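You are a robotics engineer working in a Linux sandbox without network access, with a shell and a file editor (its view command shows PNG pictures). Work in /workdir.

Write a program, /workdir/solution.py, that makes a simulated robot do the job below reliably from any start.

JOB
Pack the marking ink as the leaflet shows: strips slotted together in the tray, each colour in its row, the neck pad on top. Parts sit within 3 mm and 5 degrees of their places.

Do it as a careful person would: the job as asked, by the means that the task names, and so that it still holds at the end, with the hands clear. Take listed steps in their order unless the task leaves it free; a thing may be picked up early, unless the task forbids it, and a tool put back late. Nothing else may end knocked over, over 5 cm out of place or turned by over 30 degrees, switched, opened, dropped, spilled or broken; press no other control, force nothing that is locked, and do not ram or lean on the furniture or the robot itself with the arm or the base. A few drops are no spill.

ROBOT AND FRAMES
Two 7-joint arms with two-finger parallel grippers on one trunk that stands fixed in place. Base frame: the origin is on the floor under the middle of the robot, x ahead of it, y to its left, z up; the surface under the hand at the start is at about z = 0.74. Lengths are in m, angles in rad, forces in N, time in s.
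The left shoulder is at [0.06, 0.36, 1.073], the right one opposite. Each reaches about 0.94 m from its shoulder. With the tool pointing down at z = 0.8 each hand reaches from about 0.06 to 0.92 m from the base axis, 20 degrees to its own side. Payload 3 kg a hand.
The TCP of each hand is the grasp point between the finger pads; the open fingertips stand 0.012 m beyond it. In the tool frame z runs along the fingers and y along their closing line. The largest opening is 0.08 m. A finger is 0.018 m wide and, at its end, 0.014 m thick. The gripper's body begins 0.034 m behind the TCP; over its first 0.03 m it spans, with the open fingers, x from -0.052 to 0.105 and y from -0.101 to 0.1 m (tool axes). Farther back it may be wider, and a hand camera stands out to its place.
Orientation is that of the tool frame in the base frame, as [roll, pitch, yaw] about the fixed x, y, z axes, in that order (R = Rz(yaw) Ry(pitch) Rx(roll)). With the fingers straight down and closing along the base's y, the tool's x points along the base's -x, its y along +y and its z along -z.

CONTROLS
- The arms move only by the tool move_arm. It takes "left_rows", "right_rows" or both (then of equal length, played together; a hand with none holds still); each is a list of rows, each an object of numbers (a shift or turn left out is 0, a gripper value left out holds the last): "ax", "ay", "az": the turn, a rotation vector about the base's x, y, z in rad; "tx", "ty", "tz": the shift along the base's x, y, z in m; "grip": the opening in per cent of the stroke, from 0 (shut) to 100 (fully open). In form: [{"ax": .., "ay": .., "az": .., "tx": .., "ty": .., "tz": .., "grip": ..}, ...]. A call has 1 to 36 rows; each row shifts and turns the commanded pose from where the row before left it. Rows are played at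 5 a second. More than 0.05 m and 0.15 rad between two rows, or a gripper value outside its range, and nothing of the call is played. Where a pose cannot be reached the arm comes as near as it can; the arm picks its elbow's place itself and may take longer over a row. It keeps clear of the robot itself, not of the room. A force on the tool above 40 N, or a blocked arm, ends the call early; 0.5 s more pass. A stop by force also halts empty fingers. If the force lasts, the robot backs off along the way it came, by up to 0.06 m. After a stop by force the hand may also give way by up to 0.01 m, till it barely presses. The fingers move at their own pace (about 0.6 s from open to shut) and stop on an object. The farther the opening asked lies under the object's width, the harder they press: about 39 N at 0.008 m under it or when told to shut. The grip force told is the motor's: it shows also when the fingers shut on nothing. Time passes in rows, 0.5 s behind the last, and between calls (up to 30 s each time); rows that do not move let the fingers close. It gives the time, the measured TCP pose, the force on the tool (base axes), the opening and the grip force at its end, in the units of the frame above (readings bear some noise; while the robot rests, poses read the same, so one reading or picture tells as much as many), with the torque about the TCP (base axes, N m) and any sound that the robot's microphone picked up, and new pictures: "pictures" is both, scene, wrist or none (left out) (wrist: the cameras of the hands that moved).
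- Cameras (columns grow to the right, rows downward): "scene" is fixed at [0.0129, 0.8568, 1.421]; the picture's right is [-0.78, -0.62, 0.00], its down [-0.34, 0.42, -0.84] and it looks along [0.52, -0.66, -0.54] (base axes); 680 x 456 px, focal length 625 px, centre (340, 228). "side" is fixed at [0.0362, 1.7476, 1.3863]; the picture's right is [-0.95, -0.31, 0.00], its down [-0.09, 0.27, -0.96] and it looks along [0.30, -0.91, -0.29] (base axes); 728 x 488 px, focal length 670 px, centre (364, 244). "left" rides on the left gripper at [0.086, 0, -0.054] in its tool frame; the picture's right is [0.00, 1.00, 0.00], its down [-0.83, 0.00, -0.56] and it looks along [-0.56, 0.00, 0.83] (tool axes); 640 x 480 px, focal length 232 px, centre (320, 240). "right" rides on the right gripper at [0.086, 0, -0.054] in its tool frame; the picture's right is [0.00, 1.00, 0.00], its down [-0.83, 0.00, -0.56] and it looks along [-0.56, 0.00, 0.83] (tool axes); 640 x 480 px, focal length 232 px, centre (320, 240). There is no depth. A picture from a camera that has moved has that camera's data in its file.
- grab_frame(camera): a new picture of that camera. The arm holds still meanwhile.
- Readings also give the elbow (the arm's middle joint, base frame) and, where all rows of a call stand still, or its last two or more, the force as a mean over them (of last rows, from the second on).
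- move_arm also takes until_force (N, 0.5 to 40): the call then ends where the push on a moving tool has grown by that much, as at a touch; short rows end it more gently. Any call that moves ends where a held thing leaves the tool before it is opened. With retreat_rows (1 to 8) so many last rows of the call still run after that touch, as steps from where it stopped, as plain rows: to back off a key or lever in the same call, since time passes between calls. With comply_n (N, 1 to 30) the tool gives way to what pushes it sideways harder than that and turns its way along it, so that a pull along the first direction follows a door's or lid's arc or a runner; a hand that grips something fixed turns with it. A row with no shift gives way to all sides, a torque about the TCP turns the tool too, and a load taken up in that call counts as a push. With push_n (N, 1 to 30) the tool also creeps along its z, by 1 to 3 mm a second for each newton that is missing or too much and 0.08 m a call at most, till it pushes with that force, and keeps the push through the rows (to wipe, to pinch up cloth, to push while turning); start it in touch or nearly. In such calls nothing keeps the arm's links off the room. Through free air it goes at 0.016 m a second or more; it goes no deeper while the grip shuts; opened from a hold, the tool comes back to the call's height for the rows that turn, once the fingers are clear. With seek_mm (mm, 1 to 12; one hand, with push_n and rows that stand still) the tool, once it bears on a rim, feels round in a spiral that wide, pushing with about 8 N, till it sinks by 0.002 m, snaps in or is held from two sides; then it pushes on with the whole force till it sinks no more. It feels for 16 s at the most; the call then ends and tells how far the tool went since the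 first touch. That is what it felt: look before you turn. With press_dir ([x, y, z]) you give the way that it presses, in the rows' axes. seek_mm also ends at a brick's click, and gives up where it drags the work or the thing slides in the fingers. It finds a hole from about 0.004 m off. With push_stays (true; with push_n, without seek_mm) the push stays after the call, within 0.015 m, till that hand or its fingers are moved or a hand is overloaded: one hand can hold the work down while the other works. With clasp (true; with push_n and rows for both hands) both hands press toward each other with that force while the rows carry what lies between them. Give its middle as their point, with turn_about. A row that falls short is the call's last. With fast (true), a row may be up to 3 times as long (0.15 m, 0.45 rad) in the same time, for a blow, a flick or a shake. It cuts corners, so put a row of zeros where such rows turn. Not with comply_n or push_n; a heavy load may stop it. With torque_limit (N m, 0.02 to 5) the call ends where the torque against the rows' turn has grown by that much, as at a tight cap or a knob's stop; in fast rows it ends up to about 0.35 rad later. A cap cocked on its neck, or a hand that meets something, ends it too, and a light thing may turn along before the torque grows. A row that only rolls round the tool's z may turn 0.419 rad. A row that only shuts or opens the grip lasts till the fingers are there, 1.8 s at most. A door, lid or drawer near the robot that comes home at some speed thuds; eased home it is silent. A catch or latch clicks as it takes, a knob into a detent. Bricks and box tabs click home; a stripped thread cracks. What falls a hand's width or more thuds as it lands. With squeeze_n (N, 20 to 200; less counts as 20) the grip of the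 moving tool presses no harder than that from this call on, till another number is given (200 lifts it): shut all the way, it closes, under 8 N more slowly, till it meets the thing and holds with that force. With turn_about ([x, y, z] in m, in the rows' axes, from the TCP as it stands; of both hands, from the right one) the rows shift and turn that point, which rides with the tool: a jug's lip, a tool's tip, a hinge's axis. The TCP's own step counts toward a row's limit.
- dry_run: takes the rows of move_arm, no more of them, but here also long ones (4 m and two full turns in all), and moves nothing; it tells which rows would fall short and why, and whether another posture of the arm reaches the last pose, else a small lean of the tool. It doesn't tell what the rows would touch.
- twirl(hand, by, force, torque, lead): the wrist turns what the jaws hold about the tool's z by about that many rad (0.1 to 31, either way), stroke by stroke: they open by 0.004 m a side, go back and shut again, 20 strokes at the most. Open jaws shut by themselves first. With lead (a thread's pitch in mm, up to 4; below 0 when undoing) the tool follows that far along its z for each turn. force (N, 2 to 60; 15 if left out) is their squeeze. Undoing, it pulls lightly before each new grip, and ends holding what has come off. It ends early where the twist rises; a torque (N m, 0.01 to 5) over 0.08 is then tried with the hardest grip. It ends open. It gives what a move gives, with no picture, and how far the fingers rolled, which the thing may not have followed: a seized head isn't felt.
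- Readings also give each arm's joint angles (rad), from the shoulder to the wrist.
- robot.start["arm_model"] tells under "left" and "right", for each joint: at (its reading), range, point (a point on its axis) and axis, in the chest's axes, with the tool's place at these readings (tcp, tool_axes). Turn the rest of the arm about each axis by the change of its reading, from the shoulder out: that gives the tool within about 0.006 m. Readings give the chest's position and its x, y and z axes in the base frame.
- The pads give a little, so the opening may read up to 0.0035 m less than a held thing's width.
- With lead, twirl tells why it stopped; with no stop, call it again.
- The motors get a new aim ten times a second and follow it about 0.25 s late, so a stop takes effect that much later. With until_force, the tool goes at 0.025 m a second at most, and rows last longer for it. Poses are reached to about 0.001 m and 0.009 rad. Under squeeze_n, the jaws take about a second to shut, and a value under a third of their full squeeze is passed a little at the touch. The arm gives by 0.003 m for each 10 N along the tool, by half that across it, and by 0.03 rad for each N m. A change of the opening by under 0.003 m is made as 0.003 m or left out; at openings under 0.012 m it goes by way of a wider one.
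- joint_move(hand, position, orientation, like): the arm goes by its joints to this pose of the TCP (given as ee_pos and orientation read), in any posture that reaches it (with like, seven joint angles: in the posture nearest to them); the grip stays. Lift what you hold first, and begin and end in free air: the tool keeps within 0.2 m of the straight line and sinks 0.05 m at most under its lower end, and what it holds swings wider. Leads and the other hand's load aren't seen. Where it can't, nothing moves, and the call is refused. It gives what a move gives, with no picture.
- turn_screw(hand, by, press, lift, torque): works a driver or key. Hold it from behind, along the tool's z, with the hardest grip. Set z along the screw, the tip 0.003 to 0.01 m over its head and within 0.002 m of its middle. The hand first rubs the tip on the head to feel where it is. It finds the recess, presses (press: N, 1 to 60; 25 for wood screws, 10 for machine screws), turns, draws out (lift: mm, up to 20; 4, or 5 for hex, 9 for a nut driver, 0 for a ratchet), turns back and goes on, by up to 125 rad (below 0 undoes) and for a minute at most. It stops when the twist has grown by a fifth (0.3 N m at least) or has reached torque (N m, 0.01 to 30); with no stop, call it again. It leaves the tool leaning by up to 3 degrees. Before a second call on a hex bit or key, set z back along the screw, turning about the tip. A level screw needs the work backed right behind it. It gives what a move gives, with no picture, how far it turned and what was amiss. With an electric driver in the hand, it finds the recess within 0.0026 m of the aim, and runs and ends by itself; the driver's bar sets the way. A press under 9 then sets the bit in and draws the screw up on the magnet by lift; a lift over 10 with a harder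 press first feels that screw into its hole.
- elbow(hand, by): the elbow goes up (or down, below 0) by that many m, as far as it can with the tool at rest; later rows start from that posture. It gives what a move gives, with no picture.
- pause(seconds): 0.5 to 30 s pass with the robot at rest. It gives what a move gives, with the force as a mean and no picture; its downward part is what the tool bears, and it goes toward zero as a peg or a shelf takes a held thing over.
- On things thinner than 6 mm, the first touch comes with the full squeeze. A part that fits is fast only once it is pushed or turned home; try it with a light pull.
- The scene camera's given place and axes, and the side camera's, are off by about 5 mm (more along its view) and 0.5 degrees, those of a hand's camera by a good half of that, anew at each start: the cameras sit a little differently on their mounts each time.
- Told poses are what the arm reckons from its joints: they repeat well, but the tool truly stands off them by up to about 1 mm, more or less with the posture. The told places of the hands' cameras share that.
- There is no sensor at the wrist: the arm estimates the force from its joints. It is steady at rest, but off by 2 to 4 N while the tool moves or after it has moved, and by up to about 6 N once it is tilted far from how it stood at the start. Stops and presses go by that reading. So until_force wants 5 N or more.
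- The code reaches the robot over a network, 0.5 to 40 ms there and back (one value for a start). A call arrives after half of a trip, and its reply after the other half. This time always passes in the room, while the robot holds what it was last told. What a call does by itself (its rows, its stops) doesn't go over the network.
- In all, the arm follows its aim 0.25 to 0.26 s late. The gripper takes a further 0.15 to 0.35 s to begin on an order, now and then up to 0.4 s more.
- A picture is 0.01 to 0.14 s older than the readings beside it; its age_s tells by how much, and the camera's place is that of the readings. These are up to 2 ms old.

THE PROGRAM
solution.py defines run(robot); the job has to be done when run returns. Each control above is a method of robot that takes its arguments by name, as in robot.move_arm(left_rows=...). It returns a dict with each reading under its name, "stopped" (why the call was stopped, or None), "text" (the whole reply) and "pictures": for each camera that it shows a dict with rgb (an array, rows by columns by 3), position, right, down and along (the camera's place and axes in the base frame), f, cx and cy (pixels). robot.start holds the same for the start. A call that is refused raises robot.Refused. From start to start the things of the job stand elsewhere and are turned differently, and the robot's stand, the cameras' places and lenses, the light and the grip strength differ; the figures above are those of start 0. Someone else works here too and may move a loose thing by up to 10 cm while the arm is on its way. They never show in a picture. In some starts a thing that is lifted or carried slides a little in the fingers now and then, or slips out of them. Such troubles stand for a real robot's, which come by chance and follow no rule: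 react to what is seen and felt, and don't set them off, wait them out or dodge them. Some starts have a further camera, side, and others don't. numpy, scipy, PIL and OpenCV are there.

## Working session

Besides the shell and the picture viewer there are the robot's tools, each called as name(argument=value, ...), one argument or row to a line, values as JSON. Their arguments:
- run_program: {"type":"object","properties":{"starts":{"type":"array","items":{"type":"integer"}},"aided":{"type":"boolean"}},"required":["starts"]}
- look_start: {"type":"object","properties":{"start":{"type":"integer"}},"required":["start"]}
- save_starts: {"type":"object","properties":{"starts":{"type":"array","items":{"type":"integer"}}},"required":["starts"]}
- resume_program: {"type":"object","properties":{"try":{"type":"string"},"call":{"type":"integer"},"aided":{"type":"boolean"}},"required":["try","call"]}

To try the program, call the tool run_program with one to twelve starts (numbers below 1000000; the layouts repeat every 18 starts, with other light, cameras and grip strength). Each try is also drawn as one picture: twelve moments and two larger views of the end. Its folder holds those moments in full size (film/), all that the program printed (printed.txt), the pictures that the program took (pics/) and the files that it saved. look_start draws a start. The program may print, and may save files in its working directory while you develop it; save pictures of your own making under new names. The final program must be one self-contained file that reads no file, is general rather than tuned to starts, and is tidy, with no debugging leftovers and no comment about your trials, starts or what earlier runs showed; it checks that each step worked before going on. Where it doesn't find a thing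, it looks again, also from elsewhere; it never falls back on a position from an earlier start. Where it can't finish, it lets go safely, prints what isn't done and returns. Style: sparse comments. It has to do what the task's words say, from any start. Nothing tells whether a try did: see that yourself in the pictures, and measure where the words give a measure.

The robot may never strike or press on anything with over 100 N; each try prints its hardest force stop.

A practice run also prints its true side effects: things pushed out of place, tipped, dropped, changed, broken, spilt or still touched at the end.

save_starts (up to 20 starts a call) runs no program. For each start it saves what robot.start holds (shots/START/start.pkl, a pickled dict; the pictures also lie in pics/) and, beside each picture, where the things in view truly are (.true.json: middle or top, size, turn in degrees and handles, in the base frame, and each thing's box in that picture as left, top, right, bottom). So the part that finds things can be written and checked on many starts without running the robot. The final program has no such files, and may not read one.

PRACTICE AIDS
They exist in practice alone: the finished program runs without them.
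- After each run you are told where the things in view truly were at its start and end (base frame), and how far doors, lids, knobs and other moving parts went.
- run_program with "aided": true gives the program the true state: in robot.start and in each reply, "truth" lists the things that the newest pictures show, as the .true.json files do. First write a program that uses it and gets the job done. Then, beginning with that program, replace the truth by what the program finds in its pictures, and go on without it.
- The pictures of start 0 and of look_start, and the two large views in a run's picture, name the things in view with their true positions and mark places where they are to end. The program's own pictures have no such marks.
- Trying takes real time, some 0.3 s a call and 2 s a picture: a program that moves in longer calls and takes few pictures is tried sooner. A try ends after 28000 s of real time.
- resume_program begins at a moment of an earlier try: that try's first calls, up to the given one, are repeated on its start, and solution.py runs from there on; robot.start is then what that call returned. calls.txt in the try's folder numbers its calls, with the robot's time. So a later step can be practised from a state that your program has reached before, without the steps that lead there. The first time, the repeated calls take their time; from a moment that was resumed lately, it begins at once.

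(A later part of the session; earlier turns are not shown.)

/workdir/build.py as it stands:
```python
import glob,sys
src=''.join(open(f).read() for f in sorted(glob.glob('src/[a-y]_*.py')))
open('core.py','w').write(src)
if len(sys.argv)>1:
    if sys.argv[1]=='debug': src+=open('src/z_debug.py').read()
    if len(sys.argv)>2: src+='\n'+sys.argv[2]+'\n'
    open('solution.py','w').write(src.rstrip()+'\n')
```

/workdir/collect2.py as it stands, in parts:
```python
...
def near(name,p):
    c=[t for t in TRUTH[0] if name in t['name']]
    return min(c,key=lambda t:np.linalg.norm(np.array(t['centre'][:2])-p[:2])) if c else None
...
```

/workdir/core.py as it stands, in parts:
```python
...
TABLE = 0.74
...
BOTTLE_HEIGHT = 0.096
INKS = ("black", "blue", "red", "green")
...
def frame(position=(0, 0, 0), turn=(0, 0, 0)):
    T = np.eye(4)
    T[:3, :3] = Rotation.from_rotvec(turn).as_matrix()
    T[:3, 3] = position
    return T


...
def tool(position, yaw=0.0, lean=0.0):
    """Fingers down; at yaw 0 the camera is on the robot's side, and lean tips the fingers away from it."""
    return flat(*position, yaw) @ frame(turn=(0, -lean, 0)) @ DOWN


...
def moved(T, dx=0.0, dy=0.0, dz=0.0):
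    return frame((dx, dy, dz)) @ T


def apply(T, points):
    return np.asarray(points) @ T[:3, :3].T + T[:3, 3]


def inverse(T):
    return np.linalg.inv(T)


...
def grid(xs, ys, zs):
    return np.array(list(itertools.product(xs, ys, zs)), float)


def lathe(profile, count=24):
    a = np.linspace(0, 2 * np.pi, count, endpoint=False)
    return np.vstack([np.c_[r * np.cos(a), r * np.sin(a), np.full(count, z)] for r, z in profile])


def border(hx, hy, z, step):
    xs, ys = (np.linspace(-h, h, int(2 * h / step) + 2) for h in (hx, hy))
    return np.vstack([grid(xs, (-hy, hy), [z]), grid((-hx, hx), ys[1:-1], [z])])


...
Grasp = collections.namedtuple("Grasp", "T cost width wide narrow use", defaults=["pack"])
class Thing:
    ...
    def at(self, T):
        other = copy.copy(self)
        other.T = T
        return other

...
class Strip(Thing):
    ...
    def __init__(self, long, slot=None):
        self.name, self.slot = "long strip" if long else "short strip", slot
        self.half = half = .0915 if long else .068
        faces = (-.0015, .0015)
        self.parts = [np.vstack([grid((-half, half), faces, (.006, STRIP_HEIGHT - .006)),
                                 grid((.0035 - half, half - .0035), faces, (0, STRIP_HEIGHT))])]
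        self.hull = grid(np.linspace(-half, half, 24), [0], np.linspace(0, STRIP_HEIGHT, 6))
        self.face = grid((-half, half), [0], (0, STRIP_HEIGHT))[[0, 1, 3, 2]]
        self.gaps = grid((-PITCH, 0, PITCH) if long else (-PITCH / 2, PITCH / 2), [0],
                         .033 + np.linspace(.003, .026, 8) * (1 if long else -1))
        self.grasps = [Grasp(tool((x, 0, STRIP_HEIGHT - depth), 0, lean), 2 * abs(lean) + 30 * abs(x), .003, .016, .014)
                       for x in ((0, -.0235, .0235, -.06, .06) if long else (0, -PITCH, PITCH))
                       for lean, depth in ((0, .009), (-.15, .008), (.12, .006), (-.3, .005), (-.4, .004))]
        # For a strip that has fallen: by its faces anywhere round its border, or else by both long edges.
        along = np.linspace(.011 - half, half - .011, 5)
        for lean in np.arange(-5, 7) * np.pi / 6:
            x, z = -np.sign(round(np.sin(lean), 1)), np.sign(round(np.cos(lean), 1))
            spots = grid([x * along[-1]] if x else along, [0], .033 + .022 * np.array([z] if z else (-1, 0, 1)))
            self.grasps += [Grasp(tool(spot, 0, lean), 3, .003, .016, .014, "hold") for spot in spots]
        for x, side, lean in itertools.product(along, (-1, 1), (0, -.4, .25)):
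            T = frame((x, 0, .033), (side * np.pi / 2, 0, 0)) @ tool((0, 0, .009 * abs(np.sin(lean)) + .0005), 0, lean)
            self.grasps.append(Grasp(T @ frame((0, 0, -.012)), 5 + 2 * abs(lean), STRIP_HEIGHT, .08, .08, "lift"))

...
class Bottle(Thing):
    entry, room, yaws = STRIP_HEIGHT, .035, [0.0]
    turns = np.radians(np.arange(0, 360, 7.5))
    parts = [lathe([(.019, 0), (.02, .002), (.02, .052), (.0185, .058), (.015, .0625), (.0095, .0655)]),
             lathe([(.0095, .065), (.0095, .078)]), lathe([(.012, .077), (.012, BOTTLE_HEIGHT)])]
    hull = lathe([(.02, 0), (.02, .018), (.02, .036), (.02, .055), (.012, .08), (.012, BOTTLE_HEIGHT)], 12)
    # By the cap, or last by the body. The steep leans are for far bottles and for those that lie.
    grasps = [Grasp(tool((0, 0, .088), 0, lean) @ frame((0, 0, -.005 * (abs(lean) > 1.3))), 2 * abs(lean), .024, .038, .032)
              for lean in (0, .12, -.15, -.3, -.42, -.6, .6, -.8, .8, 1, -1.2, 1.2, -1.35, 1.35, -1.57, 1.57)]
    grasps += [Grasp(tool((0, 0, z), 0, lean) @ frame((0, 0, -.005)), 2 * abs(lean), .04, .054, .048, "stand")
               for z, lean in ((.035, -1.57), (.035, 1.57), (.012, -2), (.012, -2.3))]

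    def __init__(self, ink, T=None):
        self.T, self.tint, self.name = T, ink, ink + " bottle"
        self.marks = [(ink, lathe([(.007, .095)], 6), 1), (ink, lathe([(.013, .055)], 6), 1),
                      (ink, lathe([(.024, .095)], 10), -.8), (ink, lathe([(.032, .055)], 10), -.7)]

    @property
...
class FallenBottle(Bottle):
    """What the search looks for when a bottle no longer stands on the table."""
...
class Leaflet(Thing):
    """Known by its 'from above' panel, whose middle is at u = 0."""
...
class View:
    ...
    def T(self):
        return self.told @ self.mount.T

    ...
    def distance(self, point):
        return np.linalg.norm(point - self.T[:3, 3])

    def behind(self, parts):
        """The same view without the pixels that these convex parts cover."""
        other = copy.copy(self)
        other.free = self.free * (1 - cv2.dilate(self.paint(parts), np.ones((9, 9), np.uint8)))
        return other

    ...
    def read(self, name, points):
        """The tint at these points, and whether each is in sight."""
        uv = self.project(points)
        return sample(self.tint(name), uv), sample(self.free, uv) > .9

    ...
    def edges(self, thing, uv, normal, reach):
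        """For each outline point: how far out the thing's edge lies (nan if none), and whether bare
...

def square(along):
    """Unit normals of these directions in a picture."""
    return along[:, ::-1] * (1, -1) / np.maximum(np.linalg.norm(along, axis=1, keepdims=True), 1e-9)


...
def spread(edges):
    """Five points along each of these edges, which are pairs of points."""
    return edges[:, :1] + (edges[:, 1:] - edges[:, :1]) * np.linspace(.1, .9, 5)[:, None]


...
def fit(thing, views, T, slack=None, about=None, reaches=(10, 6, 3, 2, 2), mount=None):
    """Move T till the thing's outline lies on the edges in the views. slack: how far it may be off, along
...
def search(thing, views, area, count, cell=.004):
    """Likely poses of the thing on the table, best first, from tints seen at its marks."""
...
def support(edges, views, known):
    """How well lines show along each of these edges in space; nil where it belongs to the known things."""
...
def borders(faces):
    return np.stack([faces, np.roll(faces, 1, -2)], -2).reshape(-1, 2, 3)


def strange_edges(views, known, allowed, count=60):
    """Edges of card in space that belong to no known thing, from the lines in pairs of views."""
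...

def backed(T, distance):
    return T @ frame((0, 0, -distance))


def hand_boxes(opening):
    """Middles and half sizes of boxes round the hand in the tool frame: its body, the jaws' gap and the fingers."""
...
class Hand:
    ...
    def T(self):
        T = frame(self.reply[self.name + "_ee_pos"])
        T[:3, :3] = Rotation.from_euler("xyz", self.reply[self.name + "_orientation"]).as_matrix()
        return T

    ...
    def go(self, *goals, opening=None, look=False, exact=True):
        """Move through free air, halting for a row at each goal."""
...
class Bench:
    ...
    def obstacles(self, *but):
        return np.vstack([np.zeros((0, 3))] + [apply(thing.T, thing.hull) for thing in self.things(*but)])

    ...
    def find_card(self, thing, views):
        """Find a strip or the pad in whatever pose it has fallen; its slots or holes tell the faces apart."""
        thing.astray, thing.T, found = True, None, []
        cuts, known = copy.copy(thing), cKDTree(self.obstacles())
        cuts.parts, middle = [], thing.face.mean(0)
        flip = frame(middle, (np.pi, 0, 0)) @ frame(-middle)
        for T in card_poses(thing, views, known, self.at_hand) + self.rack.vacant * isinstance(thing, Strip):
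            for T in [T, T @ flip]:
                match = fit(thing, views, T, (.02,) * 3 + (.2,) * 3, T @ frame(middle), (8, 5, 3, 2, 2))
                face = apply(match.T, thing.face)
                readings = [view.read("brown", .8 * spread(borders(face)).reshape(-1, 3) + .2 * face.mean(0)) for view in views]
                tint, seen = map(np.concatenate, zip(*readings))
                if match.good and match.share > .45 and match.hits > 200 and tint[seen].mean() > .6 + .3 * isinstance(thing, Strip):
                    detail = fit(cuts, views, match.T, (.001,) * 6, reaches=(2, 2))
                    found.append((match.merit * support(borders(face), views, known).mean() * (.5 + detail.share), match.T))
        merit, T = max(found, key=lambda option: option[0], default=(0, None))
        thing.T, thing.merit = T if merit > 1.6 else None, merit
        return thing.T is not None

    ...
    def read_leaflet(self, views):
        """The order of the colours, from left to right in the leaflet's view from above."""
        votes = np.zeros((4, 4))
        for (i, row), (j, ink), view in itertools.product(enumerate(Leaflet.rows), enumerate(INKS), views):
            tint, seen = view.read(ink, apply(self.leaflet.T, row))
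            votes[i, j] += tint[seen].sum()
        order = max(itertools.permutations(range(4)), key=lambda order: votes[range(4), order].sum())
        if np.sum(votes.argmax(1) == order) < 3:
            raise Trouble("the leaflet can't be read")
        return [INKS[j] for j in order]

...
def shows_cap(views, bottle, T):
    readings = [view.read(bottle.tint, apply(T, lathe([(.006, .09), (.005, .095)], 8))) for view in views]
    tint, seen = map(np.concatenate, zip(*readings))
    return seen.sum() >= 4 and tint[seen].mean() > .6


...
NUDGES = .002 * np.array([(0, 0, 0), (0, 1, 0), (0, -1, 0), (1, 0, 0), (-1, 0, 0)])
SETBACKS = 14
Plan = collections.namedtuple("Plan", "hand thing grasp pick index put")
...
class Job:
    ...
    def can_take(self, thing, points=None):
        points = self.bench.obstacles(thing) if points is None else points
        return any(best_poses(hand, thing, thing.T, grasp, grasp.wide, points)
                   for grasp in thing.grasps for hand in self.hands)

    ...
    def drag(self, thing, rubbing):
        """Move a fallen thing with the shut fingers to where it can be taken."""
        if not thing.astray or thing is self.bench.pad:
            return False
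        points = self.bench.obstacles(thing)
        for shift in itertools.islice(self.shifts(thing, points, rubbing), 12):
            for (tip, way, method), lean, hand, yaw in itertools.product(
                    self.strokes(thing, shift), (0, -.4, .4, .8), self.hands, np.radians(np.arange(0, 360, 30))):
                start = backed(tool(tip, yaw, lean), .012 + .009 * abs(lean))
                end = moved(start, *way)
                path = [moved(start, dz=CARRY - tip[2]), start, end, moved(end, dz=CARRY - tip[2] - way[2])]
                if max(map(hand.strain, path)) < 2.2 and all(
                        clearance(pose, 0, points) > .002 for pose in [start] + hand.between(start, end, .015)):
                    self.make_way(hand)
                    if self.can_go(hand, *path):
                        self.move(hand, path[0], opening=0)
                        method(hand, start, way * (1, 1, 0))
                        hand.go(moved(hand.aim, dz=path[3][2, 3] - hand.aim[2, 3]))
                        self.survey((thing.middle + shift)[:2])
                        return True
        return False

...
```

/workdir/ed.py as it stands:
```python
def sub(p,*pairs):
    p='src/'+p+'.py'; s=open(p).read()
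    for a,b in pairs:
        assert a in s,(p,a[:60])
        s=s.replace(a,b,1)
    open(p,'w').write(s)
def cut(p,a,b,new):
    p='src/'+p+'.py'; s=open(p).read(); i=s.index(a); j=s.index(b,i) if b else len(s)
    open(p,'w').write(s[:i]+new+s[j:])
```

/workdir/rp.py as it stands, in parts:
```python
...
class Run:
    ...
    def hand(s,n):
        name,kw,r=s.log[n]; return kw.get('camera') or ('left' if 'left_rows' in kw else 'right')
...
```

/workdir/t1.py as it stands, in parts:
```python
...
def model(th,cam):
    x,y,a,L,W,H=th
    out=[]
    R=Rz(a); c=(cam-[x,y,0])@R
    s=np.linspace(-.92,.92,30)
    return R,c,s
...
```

```bash
cd /workdir && python - <<'E'
from ed import *
sub('f_job',("SETBACKS = 14","SETBACKS = 20"),("hand.go(moved(hand.aim, dz=path[3][2, 3] - hand.aim[2, 3]))","hand.go(moved(hand.aim, dz=path[3][2, 3] - hand.aim[2, 3]), exact=False)"))
E
grep -n '.\{121,\}' src/[a-f]_*.py | cut -c5-200; sed -n 243,340p src/c_see.py
```

```text
b_things.py:160:                ("rack", border(.064, .094, .03, .03), .5), ("tray", grid((-.04, 0, .04), (-.06, 0, .06), [.03]), -1)] + [
b_things.py:172:    grasps = [Grasp(tool((0, 0, .088), 0, lean) @ frame((0, 0, -.005 * (abs(lean) > 1.3))), 2 * abs(lean), .024, .038, .032)
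b_things.py:215:        (90, .02), (90, .045), (90, .09), (90, .12), (65, .045), (65, .095), (30, .065), (30, .11), (0, .065), (0, .125))]
c_see.py:254:                plane = inverse(view.T)[:3] @ [[0, cell, corner[0]], [cell, 0, corner[1]], [0, 0, TABLE + height], [0, 0, 1]]
c_see.py:313:    score = support(edges, views, known) * np.linalg.norm(edges[:, 1] - edges[:, 0], axis=1) ** .125 if len(edges) else []
e_job.py:77:        if not match.good or np.linalg.norm(apply(match.T, thing.hull) - apply(thing.T, thing.hull), axis=1).max() > within:
e_job.py:127:        poses = poses + search(model, low, self.area, 2) + search(FallenBottle(ink, FallenBottle.lies[0]), low, self.area, 4)
e_job.py:134:                rest = [view.behind([body for at, body in cover if view.distance(at) < view.distance(middle)]) for view in views]
e_job.py:135:                matches.append(fit(model.at(T), rest, T, (.02,) * 3 + (.3,) * 3, frame(apply(T, (0, 0, .055))), (8, 5, 3, 2, 2)))
e_job.py:146:            steep = [view for view in views if view.T[2, 3] - TABLE - BOTTLE_HEIGHT > .75 * view.distance(T[:3, 3] + (0, 0, .09))]
e_job.py:164:                readings = [view.read("brown", .8 * spread(borders(face)).reshape(-1, 3) + .2 * face.mean(0)) for view in views]
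e_job.py:166:                if match.good and match.share > .45 and match.hits > 200 and tint[seen].mean() > .6 + .3 * isinstance(thing, Strip):
e_job.py:168:                    found.append((match.merit * support(borders(face), views, known).mean() * (.5 + detail.share), match.T))
f_job.py:107:            poses = (tool((*(xy + inward * pull), TABLE + height + .04 * bool(hand.load)), bearing + hand.side * turn, lean)
f_job.py:189:            options += [(grasp.cost + a + b + .2 * (hand is not self.active), Plan(hand, thing, grasp, pick, index, put))
f_job.py:407:                if on_tray or not any(self.can_take(other) for other in due if other is not thing) or self.can_take(thing):
f_job.py:445:        blockers = [other for k, other in enumerate(near) if self.can_take(thing, bench.obstacles(thing, *near[:k + 1]))]
def search(thing, views, area, count, cell=.004):
    """Likely poses of the thing on the table, best first, from tints seen at its marks."""
    edge = int(.16 / cell)
    corner = np.array(area)[:, 0] - edge * cell
    shape = (np.diff(area)[:, 0] / cell).astype(int) + 1
    maps = {}

    def layer(name, height):
        if (name, height) not in maps:
            total, weight = 0, .3
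            for view in views:
                plane = inverse(view.T)[:3] @ [[0, cell, corner[0]], [cell, 0, corner[1]], [0, 0, TABLE + height], [0, 0, 1]]
                lens = np.array([[view.f, 0, view.centre[0]], [0, view.f, view.centre[1]], [0, 0, 1]])
                both = np.dstack([view.tint(name) * view.free, view.free])
                both = cv2.warpPerspective(both, lens @ plane, tuple(int(n) for n in shape[::-1] + 2 * edge),
                                           flags=cv2.INTER_LINEAR | cv2.WARP_INVERSE_MAP)
                rows, columns = np.indices(both.shape[:2])
                ahead = plane[2] @ (0, 0, 1) + plane[2, 0] * columns + plane[2, 1] * rows > .03
                total, weight = total + both[..., 0] * ahead, weight + both[..., 1] * ahead
            maps[name, height] = cv2.GaussianBlur((total / weight).astype(np.float32), (0, 0), .6)
        return maps[name, height]

    best, turned = np.full(shape, -9, np.float32), np.zeros(shape)
    for yaw in thing.yaws:
        score = np.zeros(shape, np.float32)
        for name, points, weight in thing.marks:
            for x, y, height in apply(flat(0, 0, 0, yaw), points):
                i, j = edge + round(x / cell), edge + round(y / cell)
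                score += layer(name, round(height * 200) / 200)[i:i + shape[0], j:j + shape[1]] * (weight / len(points))
        turned[score > best] = yaw
        best = np.maximum(best, score)
    poses = []
    while len(poses) < count and best.max() > .3:
        i, j = np.unravel_index(best.argmax(), shape)
        poses.append(flat(*(corner + cell * (edge + np.array([i, j]))), TABLE, turned[i, j]) @ thing.lie)
        cv2.circle(best, (int(j), int(i)), int(.025 / cell), 0, -1)
    return poses


def support(edges, views, known):
    """How well lines show along each of these edges in space; nil where it belongs to the known things."""
    total, weight = 0, 1
    for view in views:
        uv = view.project(edges.reshape(-1, 3)).reshape(-1, 2, 2)
        spots, way = spread(uv), doubled(uv[:, 1:] - uv[:, :1])
        seen = sample(view.free, spots)
        total = total + (seen * ramp((sample(view.lines()[1], spots) * way).sum(2), .8, .97)).mean(1)
        weight = weight + seen.mean(1)
    gap = np.minimum(known.query(spread(edges), distance_upper_bound=.02)[0], .02).mean(1)
    return np.sqrt(total / weight) * ramp(gap, .005, .01)


def borders(faces):
    return np.stack([faces, np.roll(faces, 1, -2)], -2).reshape(-1, 2, 3)


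def strange_edges(views, known, allowed, count=60):
    """Edges of card in space that belong to no known thing, from the lines in pairs of views."""
    edges = [np.zeros((0, 2, 3))]
    for a, b in itertools.permutations(views, 2):
        if .04 < apart(a.T, b.T) < .35:
            rays, others, base = a.rays(a.lines()[0]), b.rays(b.lines()[0]), (b.T - a.T)[:3, 3]
            normals = np.cross(others[:, 0], others[:, 1])
            depth = (normals @ base)[:, None, None] / (np.einsum("jc,ikc->jik", normals, rays) + 1e-12)
            ends = depth[..., None] * rays
            middle, length = ends.mean(2) - base, np.linalg.norm(ends[:, :, 1] - ends[:, :, 0], axis=2)
            between = (np.cross(others[:, :1], middle) * np.cross(middle, others[:, 1:])).sum(2) > 0
            ends = a.T[:3, 3] + ends[between & (length > .028) & (length < .2) & np.all(abs(depth - .275) < .225, 2)]
            edges.append(ends[allowed(ends.reshape(-1, 3)).reshape(-1, 2).all(1)])
    edges, chosen = np.concatenate(edges), []
    score = support(edges, views, known) * np.linalg.norm(edges[:, 1] - edges[:, 0], axis=1) ** .125 if len(edges) else []
    while len(chosen) < count and np.any(score):
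        chosen += [edges[score.argmax()], edges[score.argmax(), ::-1]]
        for edge in chosen[-2:]:
            score[abs(edges - edge).max((1, 2)) < .009] = 0
    return chosen


def card_poses(thing, views, known, allowed, count=8):
    """Likely poses of a flat thing: its face is swung about each strange edge, with a corner at the edge's start."""
    middle, sides = thing.face.mean(0), np.linalg.norm(thing.face[[1, 3]] - thing.face[0], axis=1)
    faces, poses = [np.zeros((0, 4, 3))], []
    for start, end in strange_edges(views, known, allowed, 120):
        along = (end - start) / np.linalg.norm(end - start)
        across = lathe([(1, 0)], 72)[:, :2] @ np.linalg.svd(along[None])[2][1:]
        for x, y in (np.broadcast_arrays(u * sides[0], v * sides[1]) for u, v in ((along, across), (across, along))):
            faces.append(start - .003 * along + np.stack([0 * x, x, x + y, y], 1))
    faces = np.concatenate(faces)
    faces = faces[allowed(faces.reshape(-1, 3)).reshape(-1, 4).all(1)]
    score = support(borders(faces), views, known).reshape(-1, 4).mean(1) if len(faces) else np.zeros(1)
    while len(poses) < count and score.max() > .3:
        face = faces[score.argmax()]
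        turn = Rotation.align_vectors(face - face.mean(0), thing.face - middle)[0].as_rotvec()
        poses.append(frame(face.mean(0), turn) @ frame(-middle))
        score[np.linalg.norm(faces[:, :, None] - face, axis=3).min(2).max(1) < .015] = 0
    return poses
```

```bash
cd /workdir && python - <<'E'
from ed import *
sub('b_things',("""                ("rack", border(.064, .094, .03, .03), .5), ("tray", grid((-.04, 0, .04), (-.06, 0, .06), [.03]), -1)] + [
""","""                ("rack", border(.064, .094, .03, .03), .5),
                ("tray", grid((-.04, 0, .04), (-.06, 0, .06), [.03]), -1)] + [
"""),
("""    grasps = [Grasp(tool((0, 0, .088), 0, lean) @ frame((0, 0, -.005 * (abs(lean) > 1.3))), 2 * abs(lean), .024, .038, .032)
""","""    grasps = [Grasp(backed(tool((0, 0, .088), 0, lean), .005 * (abs(lean) > 1.3)), 2 * abs(lean), .024, .038, .032)
"""),
("Grasp(tool((0, 0, z), 0, lean) @ frame((0, 0, -.005)), 2","Grasp(backed(tool((0, 0, z), 0, lean), .005), 2"),
("Grasp(T @ frame((0, 0, -.012)), 5","Grasp(backed(T, .012), 5"),
("""        (90, .02), (90, .045), (90, .09), (90, .12), (65, .045), (65, .095), (30, .065), (30, .11), (0, .065), (0, .125))]
""","""        (90, .02), (90, .045), (90, .09), (90, .12), (65, .045), (65, .095), (30, .065), (30, .11),
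        (0, .065), (0, .125))]
"""))
sub('d_hand',('''def backed(T, distance):
    return T @ frame((0, 0, -distance))


''',''))
sub('a_geom',("def apply(T, points):",'''def backed(T, distance):
    return T @ frame((0, 0, -distance))


def apply(T, points):'''))
sub('c_see',("""                plane = inverse(view.T)[:3] @ [[0, cell, corner[0]], [cell, 0, corner[1]], [0, 0, TABLE + height], [0, 0, 1]]
""","""                plane = inverse(view.T)[:3] @ np.c_[(0, cell, 0, 0), (cell, 0, 0, 0), (*corner, TABLE + height, 1)]
"""),
("""    score = support(edges, views, known) * np.linalg.norm(edges[:, 1] - edges[:, 0], axis=1) ** .125 if len(edges) else []
""","""    length = np.linalg.norm(edges[:, 1] - edges[:, 0], axis=1)
    score = support(edges, views, known) * length ** .125 if len(edges) else []
"""),("def strange_edges(views, known, allowed, count=60):","def strange_edges(views, known, allowed, count=120):"),("strange_edges(views, known, allowed, 120)","strange_edges(views, known, allowed)"))
sub('e_job',("""        if not match.good or np.linalg.norm(apply(match.T, thing.hull) - apply(thing.T, thing.hull), axis=1).max() > within:
""","""        shift = np.linalg.norm(apply(match.T, thing.hull) - apply(thing.T, thing.hull), axis=1).max()
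        if not match.good or shift > within:
"""),
("""        poses = poses + search(model, low, self.area, 2) + search(FallenBottle(ink, FallenBottle.lies[0]), low, self.area, 4)
        poses += [T for lie in FallenBottle.lies for T in search(FallenBottle(ink, lie), high, self.area, 2)]
""","""        fallen = [FallenBottle(ink, lie) for lie in FallenBottle.lies]
        poses = poses + search(model, low, self.area, 2) + search(fallen[0], low, self.area, 4)
        poses += [T for each in fallen for T in search(each, high, self.area, 2)]
"""),
("""                rest = [view.behind([body for at, body in cover if view.distance(at) < view.distance(middle)]) for view in views]
                matches.append(fit(model.at(T), rest, T, (.02,) * 3 + (.3,) * 3, frame(apply(T, (0, 0, .055))), (8, 5, 3, 2, 2)))
""","""                rest = [view.behind([body for at, body in cover if view.distance(at) < view.distance(middle)])
                        for view in views]
                shoulder = frame(apply(T, (0, 0, .055)))
                matches.append(fit(model.at(T), rest, T, (.02,) * 3 + (.3,) * 3, shoulder, (8, 5, 3, 2, 2)))
"""),
("""            steep = [view for view in views if view.T[2, 3] - TABLE - BOTTLE_HEIGHT > .75 * view.distance(T[:3, 3] + (0, 0, .09))]
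""","""            cap = apply(T, (0, 0, .092))
            steep = [view for view in views if view.T[2, 3] - cap[2] > .75 * view.distance(cap)]
"""),
("""                readings = [view.read("brown", .8 * spread(borders(face)).reshape(-1, 3) + .2 * face.mean(0)) for view in views]
                tint, seen = map(np.concatenate, zip(*readings))
                if match.good and match.share > .45 and match.hits > 200 and tint[seen].mean() > .6 + .3 * isinstance(thing, Strip):
                    detail = fit(cuts, views, match.T, (.001,) * 6, reaches=(2, 2))
                    found.append((match.merit * support(borders(face), views, known).mean() * (.5 + detail.share), match.T))
""","""                brown = tints(views, "brown", .8 * spread(borders(face)).reshape(-1, 3) + .2 * face.mean(0))
                if match.good and match.share > .45 and match.hits > 200 and brown.mean() > (.9 if is_strip else .6):
                    detail = fit(cuts, views, match.T, (.001,) * 6, reaches=(2, 2))
                    lines = support(borders(face), views, known).mean()
                    found.append((match.merit * lines * (.5 + detail.share), match.T))
"""),
("cuts.parts, middle = [], thing.face.mean(0)","cuts.parts, middle, is_strip = [], thing.face.mean(0), isinstance(thing, Strip)"),
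("+ self.rack.vacant * isinstance(thing, Strip):","+ (self.rack.vacant if is_strip else []):"),
("        thing.T, thing.merit = T if merit > 1.6 else None, merit\n","        thing.T = T if merit > 1.6 else None\n"),
("""        for (i, row), (j, ink), view in itertools.product(enumerate(Leaflet.rows), enumerate(INKS), views):
            tint, seen = view.read(ink, apply(self.leaflet.T, row))
            votes[i, j] += tint[seen].sum()
""",""),("        votes = np.zeros((4, 4))\n","        votes = np.array([[tints(views, ink, apply(self.leaflet.T, row)).sum() for ink in INKS]\n                          for row in Leaflet.rows])\n"),
("""    readings = [view.read(bottle.tint, apply(T, lathe([(.006, .09), (.005, .095)], 8))) for view in views]
    tint, seen = map(np.concatenate, zip(*readings))
    return seen.sum() >= 4 and tint[seen].mean() > .6
""","""    tint = tints(views, bottle.tint, apply(T, lathe([(.006, .09), (.005, .095)], 8)))
    return len(tint) >= 4 and tint.mean() > .6
"""))
sub('c_see',("def square(along):",'''def tints(views, name, points):
    """The tint at each of these points, in each view that has it in sight."""
    return np.concatenate([tint[seen] for tint, seen in (view.read(name, points) for view in views)])


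def square(along):'''))
sub('f_job',("""            poses = (tool((*(xy + inward * pull), TABLE + height + .04 * bool(hand.load)), bearing + hand.side * turn, lean)
                     for pull in np.r_[.02:.5:.01, 0:-.2:-.01])
""","""            z, yaw = TABLE + height + .04 * bool(hand.load), bearing + hand.side * turn
            poses = (tool((*(xy + inward * pull), z), yaw, lean) for pull in np.r_[.02:.5:.01, 0:-.2:-.01])
"""),
("""            options += [(grasp.cost + a + b + .2 * (hand is not self.active), Plan(hand, thing, grasp, pick, index, put))
""","""            base = grasp.cost + .2 * (hand is not self.active)
            options += [(base + a + b, Plan(hand, thing, grasp, pick, index, put))
"""),
("""                if on_tray or not any(self.can_take(other) for other in due if other is not thing) or self.can_take(thing):
""","""                others = [other for other in due if other is not thing]
                if on_tray or not any(map(self.can_take, others)) or self.can_take(thing):
"""),
("""        blockers = [other for k, other in enumerate(near) if self.can_take(thing, bench.obstacles(thing, *near[:k + 1]))]
""","""        blockers = [other for k, other in enumerate(near, 1) if self.can_take(thing, bench.obstacles(thing, *near[:k]))]
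"""))
E
grep -n '.\{121,\}' src/[a-f]_*.py | cut -c5-200; python build.py debug; python - <<'E'
import ast,re
s=open('core.py').read(); t=ast.parse(s)
names={n.name for n in ast.walk(t) if isinstance(n,(ast.FunctionDef,ast.ClassDef))}|{x.id for n in t.body if isinstance(n,ast.Assign) for x in n.targets if isinstance(x,ast.Name)}
print([n for n in names if len(re.findall(r'\b'+n+r'\b',s))<2])
E
cat t40.py | head -30
```

```text
['run']
from eps import *
import time
out=[]
for d,a,b in episodes():
    R=run_(d); V=[R.view(n) for n in R.pics(a,b)][:14]; B,left=state(R,b,V); t0=time.time(); res=[]
    for long in (1,1,0,0,0):
        st=Strip(bool(long))
        if B.missing(st.name):
            ok=B.find_card(st,V)
            if ok:
                B.scattered.append(st); e=min(np.linalg.norm(st.middle-t['centre']) for t in left if t['name']==st.name)
                t=min((t for t in left if t['name']==st.name),key=lambda t:np.linalg.norm(st.middle-t['centre']))
                res.append('%s e%.0f dt%.0f m%.1f'%(st.name[0],e*1000,np.degrees(np.arccos(st.T[2,2]))-t['tilt'],st.merit))
            else: res.append('%s MISS %.1f'%(st.name[0],st.merit))
    out.append((d,a,B)); print(d[-2:],a,'%.0fs'%(time.time()-t0),' | '.join(res))
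pickle.dump(out,open('strays.pkl','wb'))
```

run_program(
  starts=[200,201,202,203,204,205,206,207,208],
  aided=true,
)

```text
start 200: the program ran to its end; ended at 702 s after 356 calls; force stops 0; side effects: none; picture: runs/023_start200/film.png
truly, at the start (base frame, m): bottle tray middle [0.733, 0.082, 0.775], turned -87.0 degrees; long strip middle [0.775, 0.384, 0.785], turned -85.0 degrees; long strip middle [0.815, 0.387, 0.785], turned -85.0 degrees; short strip middle [0.656, 0.373, 0.785], turned -85.0 degrees; short strip middle [0.696, 0.377, 0.785], turned -85.0 degrees; short strip middle [0.736, 0.38, 0.785], turned -85.0 degrees; black marking ink bottle middle [0.466, -0.072, 0.788], turned -43.0 degrees; black marking ink bottle middle [0.763, -0.214, 0.788], turned -179.0 degrees; black marking ink bottle middle [0.476, -0.171, 0.788], turned 8.0 degrees; blue marking ink bottle middle [0.853, 0.051, 0.788], turned 23.0 degrees; blue marking ink bottle middle [0.531, 0.012, 0.788], turned -134.0 degrees; blue marking ink bottle middle [0.567, -0.246, 0.788], turned -170.0 degrees; red marking ink bottle middle [0.668, -0.092, 0.788], turned 23.0 degrees; red marking ink bottle middle [0.593, -0.121, 0.788], turned 21.0 degrees; red marking ink bottle middle [0.918, -0.154, 0.788], turned 88.0 degrees; green marking ink bottle middle [0.665, -0.171, 0.788], turned -39.0 degrees
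truly, at the end (base frame, m): bottle tray middle [0.735, 0.081, 0.775], turned -87.0 degrees; long strip middle [0.711, 0.08, 0.777], turned -86.0 degrees; long strip middle [0.758, 0.082, 0.777], turned -87.0 degrees; short strip middle [0.732, 0.128, 0.777], turned 4.0 degrees; short strip middle [0.735, 0.081, 0.777], turned 4.0 degrees; short strip middle [0.738, 0.034, 0.777], turned 3.0 degrees; black marking ink bottle middle [0.777, 0.154, 0.792], turned 118.0 degrees; black marking ink bottle middle [0.729, 0.15, 0.792], turned -63.0 degrees; black marking ink bottle middle [0.683, 0.148, 0.792], turned 41.0 degrees; blue marking ink bottle middle [0.734, 0.104, 0.792], turned 94.0 degrees; blue marking ink bottle middle [0.688, 0.102, 0.792], turned -138.0 degrees; blue marking ink bottle middle [0.781, 0.107, 0.792], turned -167.0 degrees; red marking ink bottle middle [0.736, 0.056, 0.792], turned 18.0 degrees; red marking ink bottle middle [0.69, 0.055, 0.792], turned 24.0 degrees; red marking ink bottle middle [0.783, 0.061, 0.792], turned 129.0 degrees; green marking ink bottle middle [0.739, 0.01, 0.792], turned 20.0 degrees

start 201: the program ran to its end; ended at 467 s after 244 calls; force stops 0; side effects: none; picture: runs/023_start201/film.png
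truly, at the start (base frame, m): bottle tray middle [0.747, 0.008, 0.775], turned 91.0 degrees; long strip middle [0.756, 0.256, 0.785], turned -101.0 degrees; long strip middle [0.795, 0.248, 0.785], turned -101.0 degrees; short strip middle [0.638, 0.278, 0.785], turned -101.0 degrees; short strip middle [0.677, 0.271, 0.785], turned -101.0 degrees; short strip middle [0.717, 0.263, 0.785], turned -101.0 degrees; black marking ink bottle middle [0.819, -0.318, 0.788], turned 95.0 degrees; black marking ink bottle middle [0.468, -0.314, 0.788], turned -71.0 degrees; black marking ink bottle middle [0.663, -0.312, 0.788], turned 111.0 degrees; blue marking ink bottle middle [0.754, -0.222, 0.788], turned -138.0 degrees; blue marking ink bottle middle [0.682, -0.396, 0.788], turned -55.0 degrees; blue marking ink bottle middle [0.441, -0.146, 0.788], turned 95.0 degrees; red marking ink bottle middle [0.584, -0.161, 0.788], turned 175.0 degrees; red marking ink bottle middle [0.515, -0.155, 0.788], turned 156.0 degrees; red marking ink bottle middle [0.416, -0.233, 0.788], turned 112.0 degrees; green marking ink bottle middle [0.825, -0.235, 0.788], turned 32.0 degrees
truly, at the end (base frame, m): bottle tray middle [0.748, 0.007, 0.775], turned 92.0 degrees; long strip middle [0.772, 0.008, 0.777], turned -89.0 degrees; long strip middle [0.725, 0.006, 0.777], turned -89.0 degrees; short strip middle [0.75, -0.04, 0.777], turned 2.0 degrees; short strip middle [0.748, 0.007, 0.777], turned 2.0 degrees; short strip middle [0.748, 0.054, 0.777], turned 2.0 degrees; black marking ink bottle middle [0.794, 0.079, 0.792], turned 126.0 degrees; black marking ink bottle middle [0.7, 0.077, 0.792], turned -47.0 degrees; black marking ink bottle middle [0.746, 0.077, 0.792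], turned -59.0 degrees; blue marking ink bottle middle [0.794, 0.031, 0.792], turned -24.0 degrees; blue marking ink bottle middle [0.747, 0.03, 0.792], turned -8.0 degrees; blue marking ink bottle middle [0.701, 0.029, 0.792], turned 111.0 degrees; red marking ink bottle middle [0.75, -0.016, 0.792], turned -161.0 degrees; red marking ink bottle middle [0.701, -0.017, 0.792], turned -180.0 degrees; red marking ink bottle middle [0.796, -0.015, 0.792], turned 136.0 degrees; green marking ink bottle middle [0.796, -0.061, 0.792], turned 72.0 degrees

start 202: the program ran to its end; ended at 514 s after 272 calls; force stops 0; side effects: none; picture: runs/023_start202/film.png
truly, at the start (base frame, m): bottle tray middle [0.557, -0.044, 0.775], turned -84.0 degrees; long strip middle [0.451, 0.238, 0.785], turned -63.0 degrees; long strip middle [0.487, 0.256, 0.785], turned -63.0 degrees; short strip middle [0.344, 0.184, 0.785], turned -63.0 degrees; short strip middle [0.379, 0.202, 0.785], turned -63.0 degrees; short strip middle [0.415, 0.22, 0.785], turned -63.0 degrees; black marking ink bottle middle [0.688, -0.032, 0.788], turned -136.0 degrees; black marking ink bottle middle [0.516, -0.275, 0.788], turned 121.0 degrees; black marking ink bottle middle [0.62, -0.207, 0.788], turned -74.0 degrees; blue marking ink bottle middle [0.68, -0.117, 0.788], turned -78.0 degrees; blue marking ink bottle middle [0.512, -0.349, 0.788], turned -15.0 degrees; blue marking ink bottle middle [0.549, -0.205, 0.788], turned 22.0 degrees; red marking ink bottle middle [0.63, -0.449, 0.788], turned -136.0 degrees; red marking ink bottle middle [0.44, -0.301, 0.788], turned -5.0 degrees; red marking ink bottle middle [0.447, -0.417, 0.788], turned 86.0 degrees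; green marking ink bottle middle [0.691, -0.2, 0.788], turned -10.0 degrees
truly, at the end (base frame, m): bottle tray middle [0.56, -0.045, 0.775], turned -83.0 degrees; long strip middle [0.537, -0.047, 0.777], turned -83.0 degrees; long strip middle [0.584, -0.042, 0.777], turned -83.0 degrees; short strip middle [0.566, -0.091, 0.777], turned 6.0 degrees; short strip middle [0.555, 0.002, 0.777], turned 7.0 degrees; short strip middle [0.561, -0.045, 0.777], turned 7.0 degrees; black marking ink bottle middle [0.599, 0.031, 0.792], turned -136.0 degrees; black marking ink bottle middle [0.506, 0.019, 0.792], turned 151.0 degrees; black marking ink bottle middle [0.551, 0.025, 0.792], turned -52.0 degrees; blue marking ink bottle middle [0.51, -0.028, 0.792], turned -49.0 degrees; blue marking ink bottle middle [0.604, -0.016, 0.792], turned 37.0 degrees; blue marking ink bottle middle [0.559, -0.021, 0.792], turned 37.0 degrees; red marking ink bottle middle [0.609, -0.063, 0.792], turned -77.0 degrees; red marking ink bottle middle [0.563, -0.068, 0.792], turned 38.0 degrees; red marking ink bottle middle [0.517, -0.074, 0.792], turned 145.0 degrees; green marking ink bottle middle [0.523, -0.12, 0.792], turned 27.0 degrees

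start 203: the program ran to its end; ended at 467 s after 248 calls; force stops 0; side effects: none; picture: runs/023_start203/film.png
truly, at the start (base frame, m): bottle tray middle [0.676, 0.04, 0.775], turned 96.0 degrees; long strip middle [0.697, 0.312, 0.785], turned -67.0 degrees; long strip middle [0.734, 0.327, 0.785], turned -67.0 degrees; short strip middle [0.586, 0.266, 0.785], turned -67.0 degrees; short strip middle [0.623, 0.281, 0.785], turned -67.0 degrees; short strip middle [0.66, 0.296, 0.785], turned -67.0 degrees; black marking ink bottle middle [0.645, -0.133, 0.788], turned 112.0 degrees; black marking ink bottle middle [0.67, -0.319, 0.788], turned -17.0 degrees; black marking ink bottle middle [0.853, -0.301, 0.788], turned -100.0 degrees; blue marking ink bottle middle [0.755, -0.155, 0.788], turned -22.0 degrees; blue marking ink bottle middle [0.737, -0.427, 0.788], turned 49.0 degrees; blue marking ink bottle middle [0.402, -0.139, 0.788], turned 113.0 degrees; red marking ink bottle middle [0.577, -0.195, 0.788], turned -2.0 degrees; red marking ink bottle middle [0.443, -0.336, 0.788], turned -72.0 degrees; red marking ink bottle middle [0.573, -0.332, 0.788], turned -129.0 degrees; green marking ink bottle middle [0.59, -0.451, 0.788], turned -103.0 degrees
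truly, at the end (base frame, m): bottle tray middle [0.677, 0.039, 0.775], turned 96.0 degrees; long strip middle [0.654, 0.036, 0.777], turned -84.0 degrees; long strip middle [0.7, 0.041, 0.777], turned -84.0 degrees; short strip middle [0.672, 0.085, 0.777], turned 6.0 degrees; short strip middle [0.677, 0.039, 0.777], turned 6.0 degrees; short strip middle [0.682, -0.008, 0.777], turned 6.0 degrees; black marking ink bottle middle [0.624, 0.104, 0.792], turned 125.0 degrees; black marking ink bottle middle [0.67, 0.109, 0.792], turned 20.0 degrees; black marking ink bottle middle [0.716, 0.113, 0.792], turned -49.0 degrees; blue marking ink bottle middle [0.627, 0.058, 0.792], turned 14.0 degrees; blue marking ink bottle middle [0.674, 0.063, 0.792], turned 108.0 degrees; blue marking ink bottle middle [0.721, 0.066, 0.792], turned 127.0 degrees; red marking ink bottle middle [0.633, 0.009, 0.792], turned 4.0 degrees; red marking ink bottle middle [0.726, 0.021, 0.792], turned -21.0 degrees; red marking ink bottle middle [0.679, 0.016, 0.792], turned -78.0 degrees; green marking ink bottle middle [0.731, -0.026, 0.792], turned -45.0 degrees

start 204: the program ran to its end; ended at 468 s after 252 calls; force stops 0; side effects: none; picture: runs/023_start204/film.png
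truly, at the start (base frame, m): bottle tray middle [0.582, 0.04, 0.775], turned -91.0 degrees; long strip middle [0.504, 0.272, 0.785], turned -89.0 degrees; long strip middle [0.544, 0.273, 0.785], turned -89.0 degrees; short strip middle [0.384, 0.269, 0.785], turned -89.0 degrees; short strip middle [0.424, 0.27, 0.785], turned -89.0 degrees; short strip middle [0.464, 0.271, 0.785], turned -89.0 degrees; black marking ink bottle middle [0.64, -0.181, 0.788], turned 89.0 degrees; black marking ink bottle middle [0.483, -0.38, 0.788], turned -173.0 degrees; black marking ink bottle middle [0.389, -0.125, 0.788], turned 103.0 degrees; blue marking ink bottle middle [0.499, -0.153, 0.788], turned -124.0 degrees; blue marking ink bottle middle [0.7, -0.249, 0.788], turned 74.0 degrees; blue marking ink bottle middle [0.435, -0.304, 0.788], turned -86.0 degrees; red marking ink bottle middle [0.573, -0.241, 0.788], turned -36.0 degrees; red marking ink bottle middle [0.737, 0.084, 0.788], turned 30.0 degrees; red marking ink bottle middle [0.687, -0.443, 0.788], turned -172.0 degrees; green marking ink bottle middle [0.37, -0.269, 0.788], turned 157.0 degrees
truly, at the end (base frame, m): bottle tray middle [0.586, 0.039, 0.775], turned -92.0 degrees; long strip middle [0.562, 0.039, 0.777], turned -92.0 degrees; long strip middle [0.609, 0.038, 0.777], turned -92.0 degrees; short strip middle [0.584, -0.009, 0.777], turned -2.0 degrees; short strip middle [0.587, 0.086, 0.777], turned -2.0 degrees; short strip middle [0.586, 0.039, 0.777], turned -1.0 degrees; black marking ink bottle middle [0.54, 0.11, 0.792], turned 118.0 degrees; black marking ink bottle middle [0.588, 0.11, 0.792], turned -129.0 degrees; black marking ink bottle middle [0.636, 0.109, 0.792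], turned 132.0 degrees; blue marking ink bottle middle [0.633, 0.062, 0.792], turned -104.0 degrees; blue marking ink bottle middle [0.587, 0.062, 0.792], turned 110.0 degrees; blue marking ink bottle middle [0.54, 0.064, 0.792], turned -50.0 degrees; red marking ink bottle middle [0.585, 0.015, 0.792], turned -7.0 degrees; red marking ink bottle middle [0.633, 0.012, 0.792], turned 6.0 degrees; red marking ink bottle middle [0.539, 0.017, 0.792], turned -121.0 degrees; green marking ink bottle middle [0.584, -0.032, 0.792], turned 178.0 degrees

start 205: the program ran to its end; ended at 1001 s after 409 calls; force stops 0; side effects: none; picture: runs/023_start205/film.png
truly, at the start (base frame, m): bottle tray middle [0.586, 0.184, 0.775], turned 43.0 degrees; long strip middle [0.563, 0.423, 0.785], turned -83.0 degrees; long strip middle [0.603, 0.428, 0.785], turned -83.0 degrees; short strip middle [0.444, 0.409, 0.785], turned -83.0 degrees; short strip middle [0.483, 0.413, 0.785], turned -83.0 degrees; short strip middle [0.523, 0.418, 0.785], turned -83.0 degrees; black marking ink bottle middle [0.752, -0.054, 0.788], turned -125.0 degrees; black marking ink bottle middle [0.806, -0.169, 0.788], turned 95.0 degrees; black marking ink bottle middle [0.719, -0.148, 0.788], turned -157.0 degrees; blue marking ink bottle middle [0.641, 0.011, 0.788], turned 89.0 degrees; blue marking ink bottle middle [0.459, -0.027, 0.788], turned 109.0 degrees; blue marking ink bottle middle [0.337, -0.133, 0.788], turned -144.0 degrees; red marking ink bottle middle [0.626, -0.289, 0.788], turned -174.0 degrees; red marking ink bottle middle [0.56, -0.101, 0.788], turned -87.0 degrees; red marking ink bottle middle [0.46, -0.141, 0.788], turned 165.0 degrees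; green marking ink bottle middle [0.581, 0.001, 0.788], turned 94.0 degrees
truly, at the end (base frame, m): bottle tray middle [0.587, 0.183, 0.775], turned 43.0 degrees; long strip middle [0.603, 0.165, 0.777], turned 43.0 degrees; long strip middle [0.571, 0.2, 0.777], turned 43.0 degrees; short strip middle [0.587, 0.183, 0.777], turned -47.0 degrees; short strip middle [0.621, 0.215, 0.777], turned -47.0 degrees; short strip middle [0.553, 0.151, 0.777], turned -47.0 degrees; black marking ink bottle middle [0.607, 0.264, 0.792], turned -135.0 degrees; black marking ink bottle middle [0.638, 0.231, 0.792], turned -161.0 degrees; black marking ink bottle middle [0.671, 0.196, 0.792], turned 43.0 degrees; blue marking ink bottle middle [0.636, 0.164, 0.792], turned 117.0 degrees; blue marking ink bottle middle [0.603, 0.198, 0.792], turned 152.0 degrees; blue marking ink bottle middle [0.572, 0.232, 0.792], turned -86.0 degrees; red marking ink bottle middle [0.601, 0.133, 0.792], turned 176.0 degrees; red marking ink bottle middle [0.57, 0.166, 0.792], turned -45.0 degrees; red marking ink bottle middle [0.538, 0.201, 0.792], turned -145.0 degrees; green marking ink bottle middle [0.567, 0.101, 0.792], turned 99.0 degrees

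start 206: the program ran to its end; ended at 451 s after 249 calls; force stops 0; side effects: none; picture: runs/023_start206/film.png
truly, at the start (base frame, m): bottle tray middle [0.559, 0.04, 0.775], turned -84.0 degrees; long strip middle [0.45, 0.26, 0.785], turned -85.0 degrees; long strip middle [0.49, 0.264, 0.785], turned -85.0 degrees; short strip middle [0.33, 0.249, 0.785], turned -85.0 degrees; short strip middle [0.37, 0.253, 0.785], turned -85.0 degrees; short strip middle [0.41, 0.256, 0.785], turned -85.0 degrees; black marking ink bottle middle [0.69, -0.083, 0.788], turned 157.0 degrees; black marking ink bottle middle [0.386, -0.1, 0.788], turned 170.0 degrees; black marking ink bottle middle [0.819, -0.193, 0.788], turned -2.0 degrees; blue marking ink bottle middle [0.574, -0.401, 0.788], turned -81.0 degrees; blue marking ink bottle middle [0.539, -0.179, 0.788], turned -70.0 degrees; blue marking ink bottle middle [0.42, -0.253, 0.788], turned 165.0 degrees; red marking ink bottle middle [0.537, -0.101, 0.788], turned -180.0 degrees; red marking ink bottle middle [0.624, -0.11, 0.788], turned 8.0 degrees; red marking ink bottle middle [0.464, -0.148, 0.788], turned 164.0 degrees; green marking ink bottle middle [0.741, -0.176, 0.788], turned 120.0 degrees
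truly, at the end (base frame, m): bottle tray middle [0.562, 0.04, 0.775], turned -84.0 degrees; long strip middle [0.539, 0.038, 0.777], turned -84.0 degrees; long strip middle [0.585, 0.044, 0.777], turned -84.0 degrees; short strip middle [0.562, 0.041, 0.777], turned -174.0 degrees; short strip middle [0.567, -0.005, 0.777], turned -173.0 degrees; short strip middle [0.557, 0.087, 0.777], turned 6.0 degrees; black marking ink bottle middle [0.509, 0.104, 0.792], turned 178.0 degrees; black marking ink bottle middle [0.554, 0.111, 0.792], turned 178.0 degrees; black marking ink bottle middle [0.601, 0.116, 0.792], turned 20.0 degrees; blue marking ink bottle middle [0.607, 0.069, 0.792], turned -22.0 degrees; blue marking ink bottle middle [0.56, 0.063, 0.792], turned -41.0 degrees; blue marking ink bottle middle [0.513, 0.058, 0.792], turned -158.0 degrees; red marking ink bottle middle [0.611, 0.023, 0.792], turned -173.0 degrees; red marking ink bottle middle [0.518, 0.011, 0.792], turned 37.0 degrees; red marking ink bottle middle [0.564, 0.017, 0.792], turned -174.0 degrees; green marking ink bottle middle [0.57, -0.03, 0.792], turned 156.0 degrees

start 207: the program ran to its end; ended at 467 s after 252 calls; force stops 0; side effects: none; picture: runs/023_start207/film.png
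truly, at the start (base frame, m): bottle tray middle [0.541, 0.07, 0.775], turned -9.0 degrees; long strip middle [0.528, 0.344, 0.785], turned -67.0 degrees; long strip middle [0.565, 0.359, 0.785], turned -67.0 degrees; short strip middle [0.418, 0.297, 0.785], turned -67.0 degrees; short strip middle [0.455, 0.313, 0.785], turned -67.0 degrees; short strip middle [0.491, 0.328, 0.785], turned -67.0 degrees; black marking ink bottle middle [0.48, -0.226, 0.788], turned -102.0 degrees; black marking ink bottle middle [0.588, -0.361, 0.788], turned 133.0 degrees; black marking ink bottle middle [0.564, -0.103, 0.788], turned 105.0 degrees; blue marking ink bottle middle [0.685, -0.26, 0.788], turned -171.0 degrees; blue marking ink bottle middle [0.263, -0.085, 0.788], turned 174.0 degrees; blue marking ink bottle middle [0.298, -0.22, 0.788], turned -37.0 degrees; red marking ink bottle middle [0.397, -0.245, 0.788], turned -108.0 degrees; red marking ink bottle middle [0.665, -0.123, 0.788], turned 106.0 degrees; red marking ink bottle middle [0.487, -0.377, 0.788], turned -146.0 degrees; green marking ink bottle middle [0.426, -0.135, 0.788], turned 167.0 degrees
truly, at the end (base frame, m): bottle tray middle [0.542, 0.069, 0.775], turned -8.0 degrees; long strip middle [0.545, 0.092, 0.777], turned -8.0 degrees; long strip middle [0.539, 0.046, 0.777], turned -8.0 degrees; short strip middle [0.495, 0.076, 0.777], turned -98.0 degrees; short strip middle [0.542, 0.069, 0.777], turned -98.0 degrees; short strip middle [0.588, 0.062, 0.777], turned -98.0 degrees; black marking ink bottle middle [0.466, 0.032, 0.792], turned -88.0 degrees; black marking ink bottle middle [0.472, 0.079, 0.792], turned 177.0 degrees; black marking ink bottle middle [0.48, 0.126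, 0.792], turned 119.0 degrees; blue marking ink bottle middle [0.512, 0.025, 0.792], turned -142.0 degrees; blue marking ink bottle middle [0.519, 0.071, 0.792], turned 158.0 degrees; blue marking ink bottle middle [0.527, 0.118, 0.792], turned -23.0 degrees; red marking ink bottle middle [0.565, 0.064, 0.792], turned -78.0 degrees; red marking ink bottle middle [0.559, 0.02, 0.792], turned 120.0 degrees; red marking ink bottle middle [0.572, 0.112, 0.792], turned -109.0 degrees; green marking ink bottle middle [0.613, 0.058, 0.792], turned 173.0 degrees

start 208: the program ran to its end; ended at 632 s after 300 calls; force stops 0; side effects: none; picture: runs/023_start208/film.png
truly, at the start (base frame, m): bottle tray middle [0.78, 0.053, 0.775], turned 118.0 degrees; long strip middle [0.713, 0.327, 0.785], turned -116.0 degrees; long strip middle [0.749, 0.31, 0.785], turned -116.0 degrees; short strip middle [0.605, 0.379, 0.785], turned -116.0 degrees; short strip middle [0.641, 0.362, 0.785], turned -116.0 degrees; short strip middle [0.677, 0.344, 0.785], turned -116.0 degrees; black marking ink bottle middle [0.873, -0.283, 0.788], turned 135.0 degrees; black marking ink bottle middle [0.823, -0.414, 0.788], turned -171.0 degrees; black marking ink bottle middle [0.756, -0.144, 0.788], turned -7.0 degrees; blue marking ink bottle middle [0.803, -0.341, 0.788], turned -81.0 degrees; blue marking ink bottle middle [0.52, -0.194, 0.788], turned 118.0 degrees; blue marking ink bottle middle [0.504, -0.286, 0.788], turned 87.0 degrees; red marking ink bottle middle [0.689, -0.415, 0.788], turned -11.0 degrees; red marking ink bottle middle [0.485, -0.054, 0.788], turned 134.0 degrees; red marking ink bottle middle [0.739, -0.248, 0.788], turned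 148.0 degrees; green marking ink bottle middle [0.845, -0.12, 0.788], turned 151.0 degrees
truly, at the end (base frame, m): bottle tray middle [0.782, 0.053, 0.775], turned 117.0 degrees; long strip middle [0.761, 0.042, 0.777], turned 117.0 degrees; long strip middle [0.803, 0.063, 0.777], turned 117.0 degrees; short strip middle [0.761, 0.094, 0.777], turned -152.0 degrees; short strip middle [0.782, 0.052, 0.777], turned -153.0 degrees; short strip middle [0.803, 0.011, 0.777], turned 27.0 degrees; black marking ink bottle middle [0.791, 0.136, 0.792], turned 27.0 degrees; black marking ink bottle middle [0.75, 0.116, 0.792], turned -136.0 degrees; black marking ink bottle middle [0.708, 0.093, 0.792], turned 22.0 degrees; blue marking ink bottle middle [0.813, 0.095, 0.792], turned -32.0 degrees; blue marking ink bottle middle [0.729, 0.052, 0.792], turned 145.0 degrees; blue marking ink bottle middle [0.771, 0.073, 0.792], turned 121.0 degrees; red marking ink bottle middle [0.793, 0.032, 0.792], turned 159.0 degrees; red marking ink bottle middle [0.751, 0.01, 0.792], turned 147.0 degrees; red marking ink bottle middle [0.835, 0.054, 0.792], turned 25.0 degrees; green marking ink bottle middle [0.856, 0.011, 0.792], turned 31.0 degrees
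```

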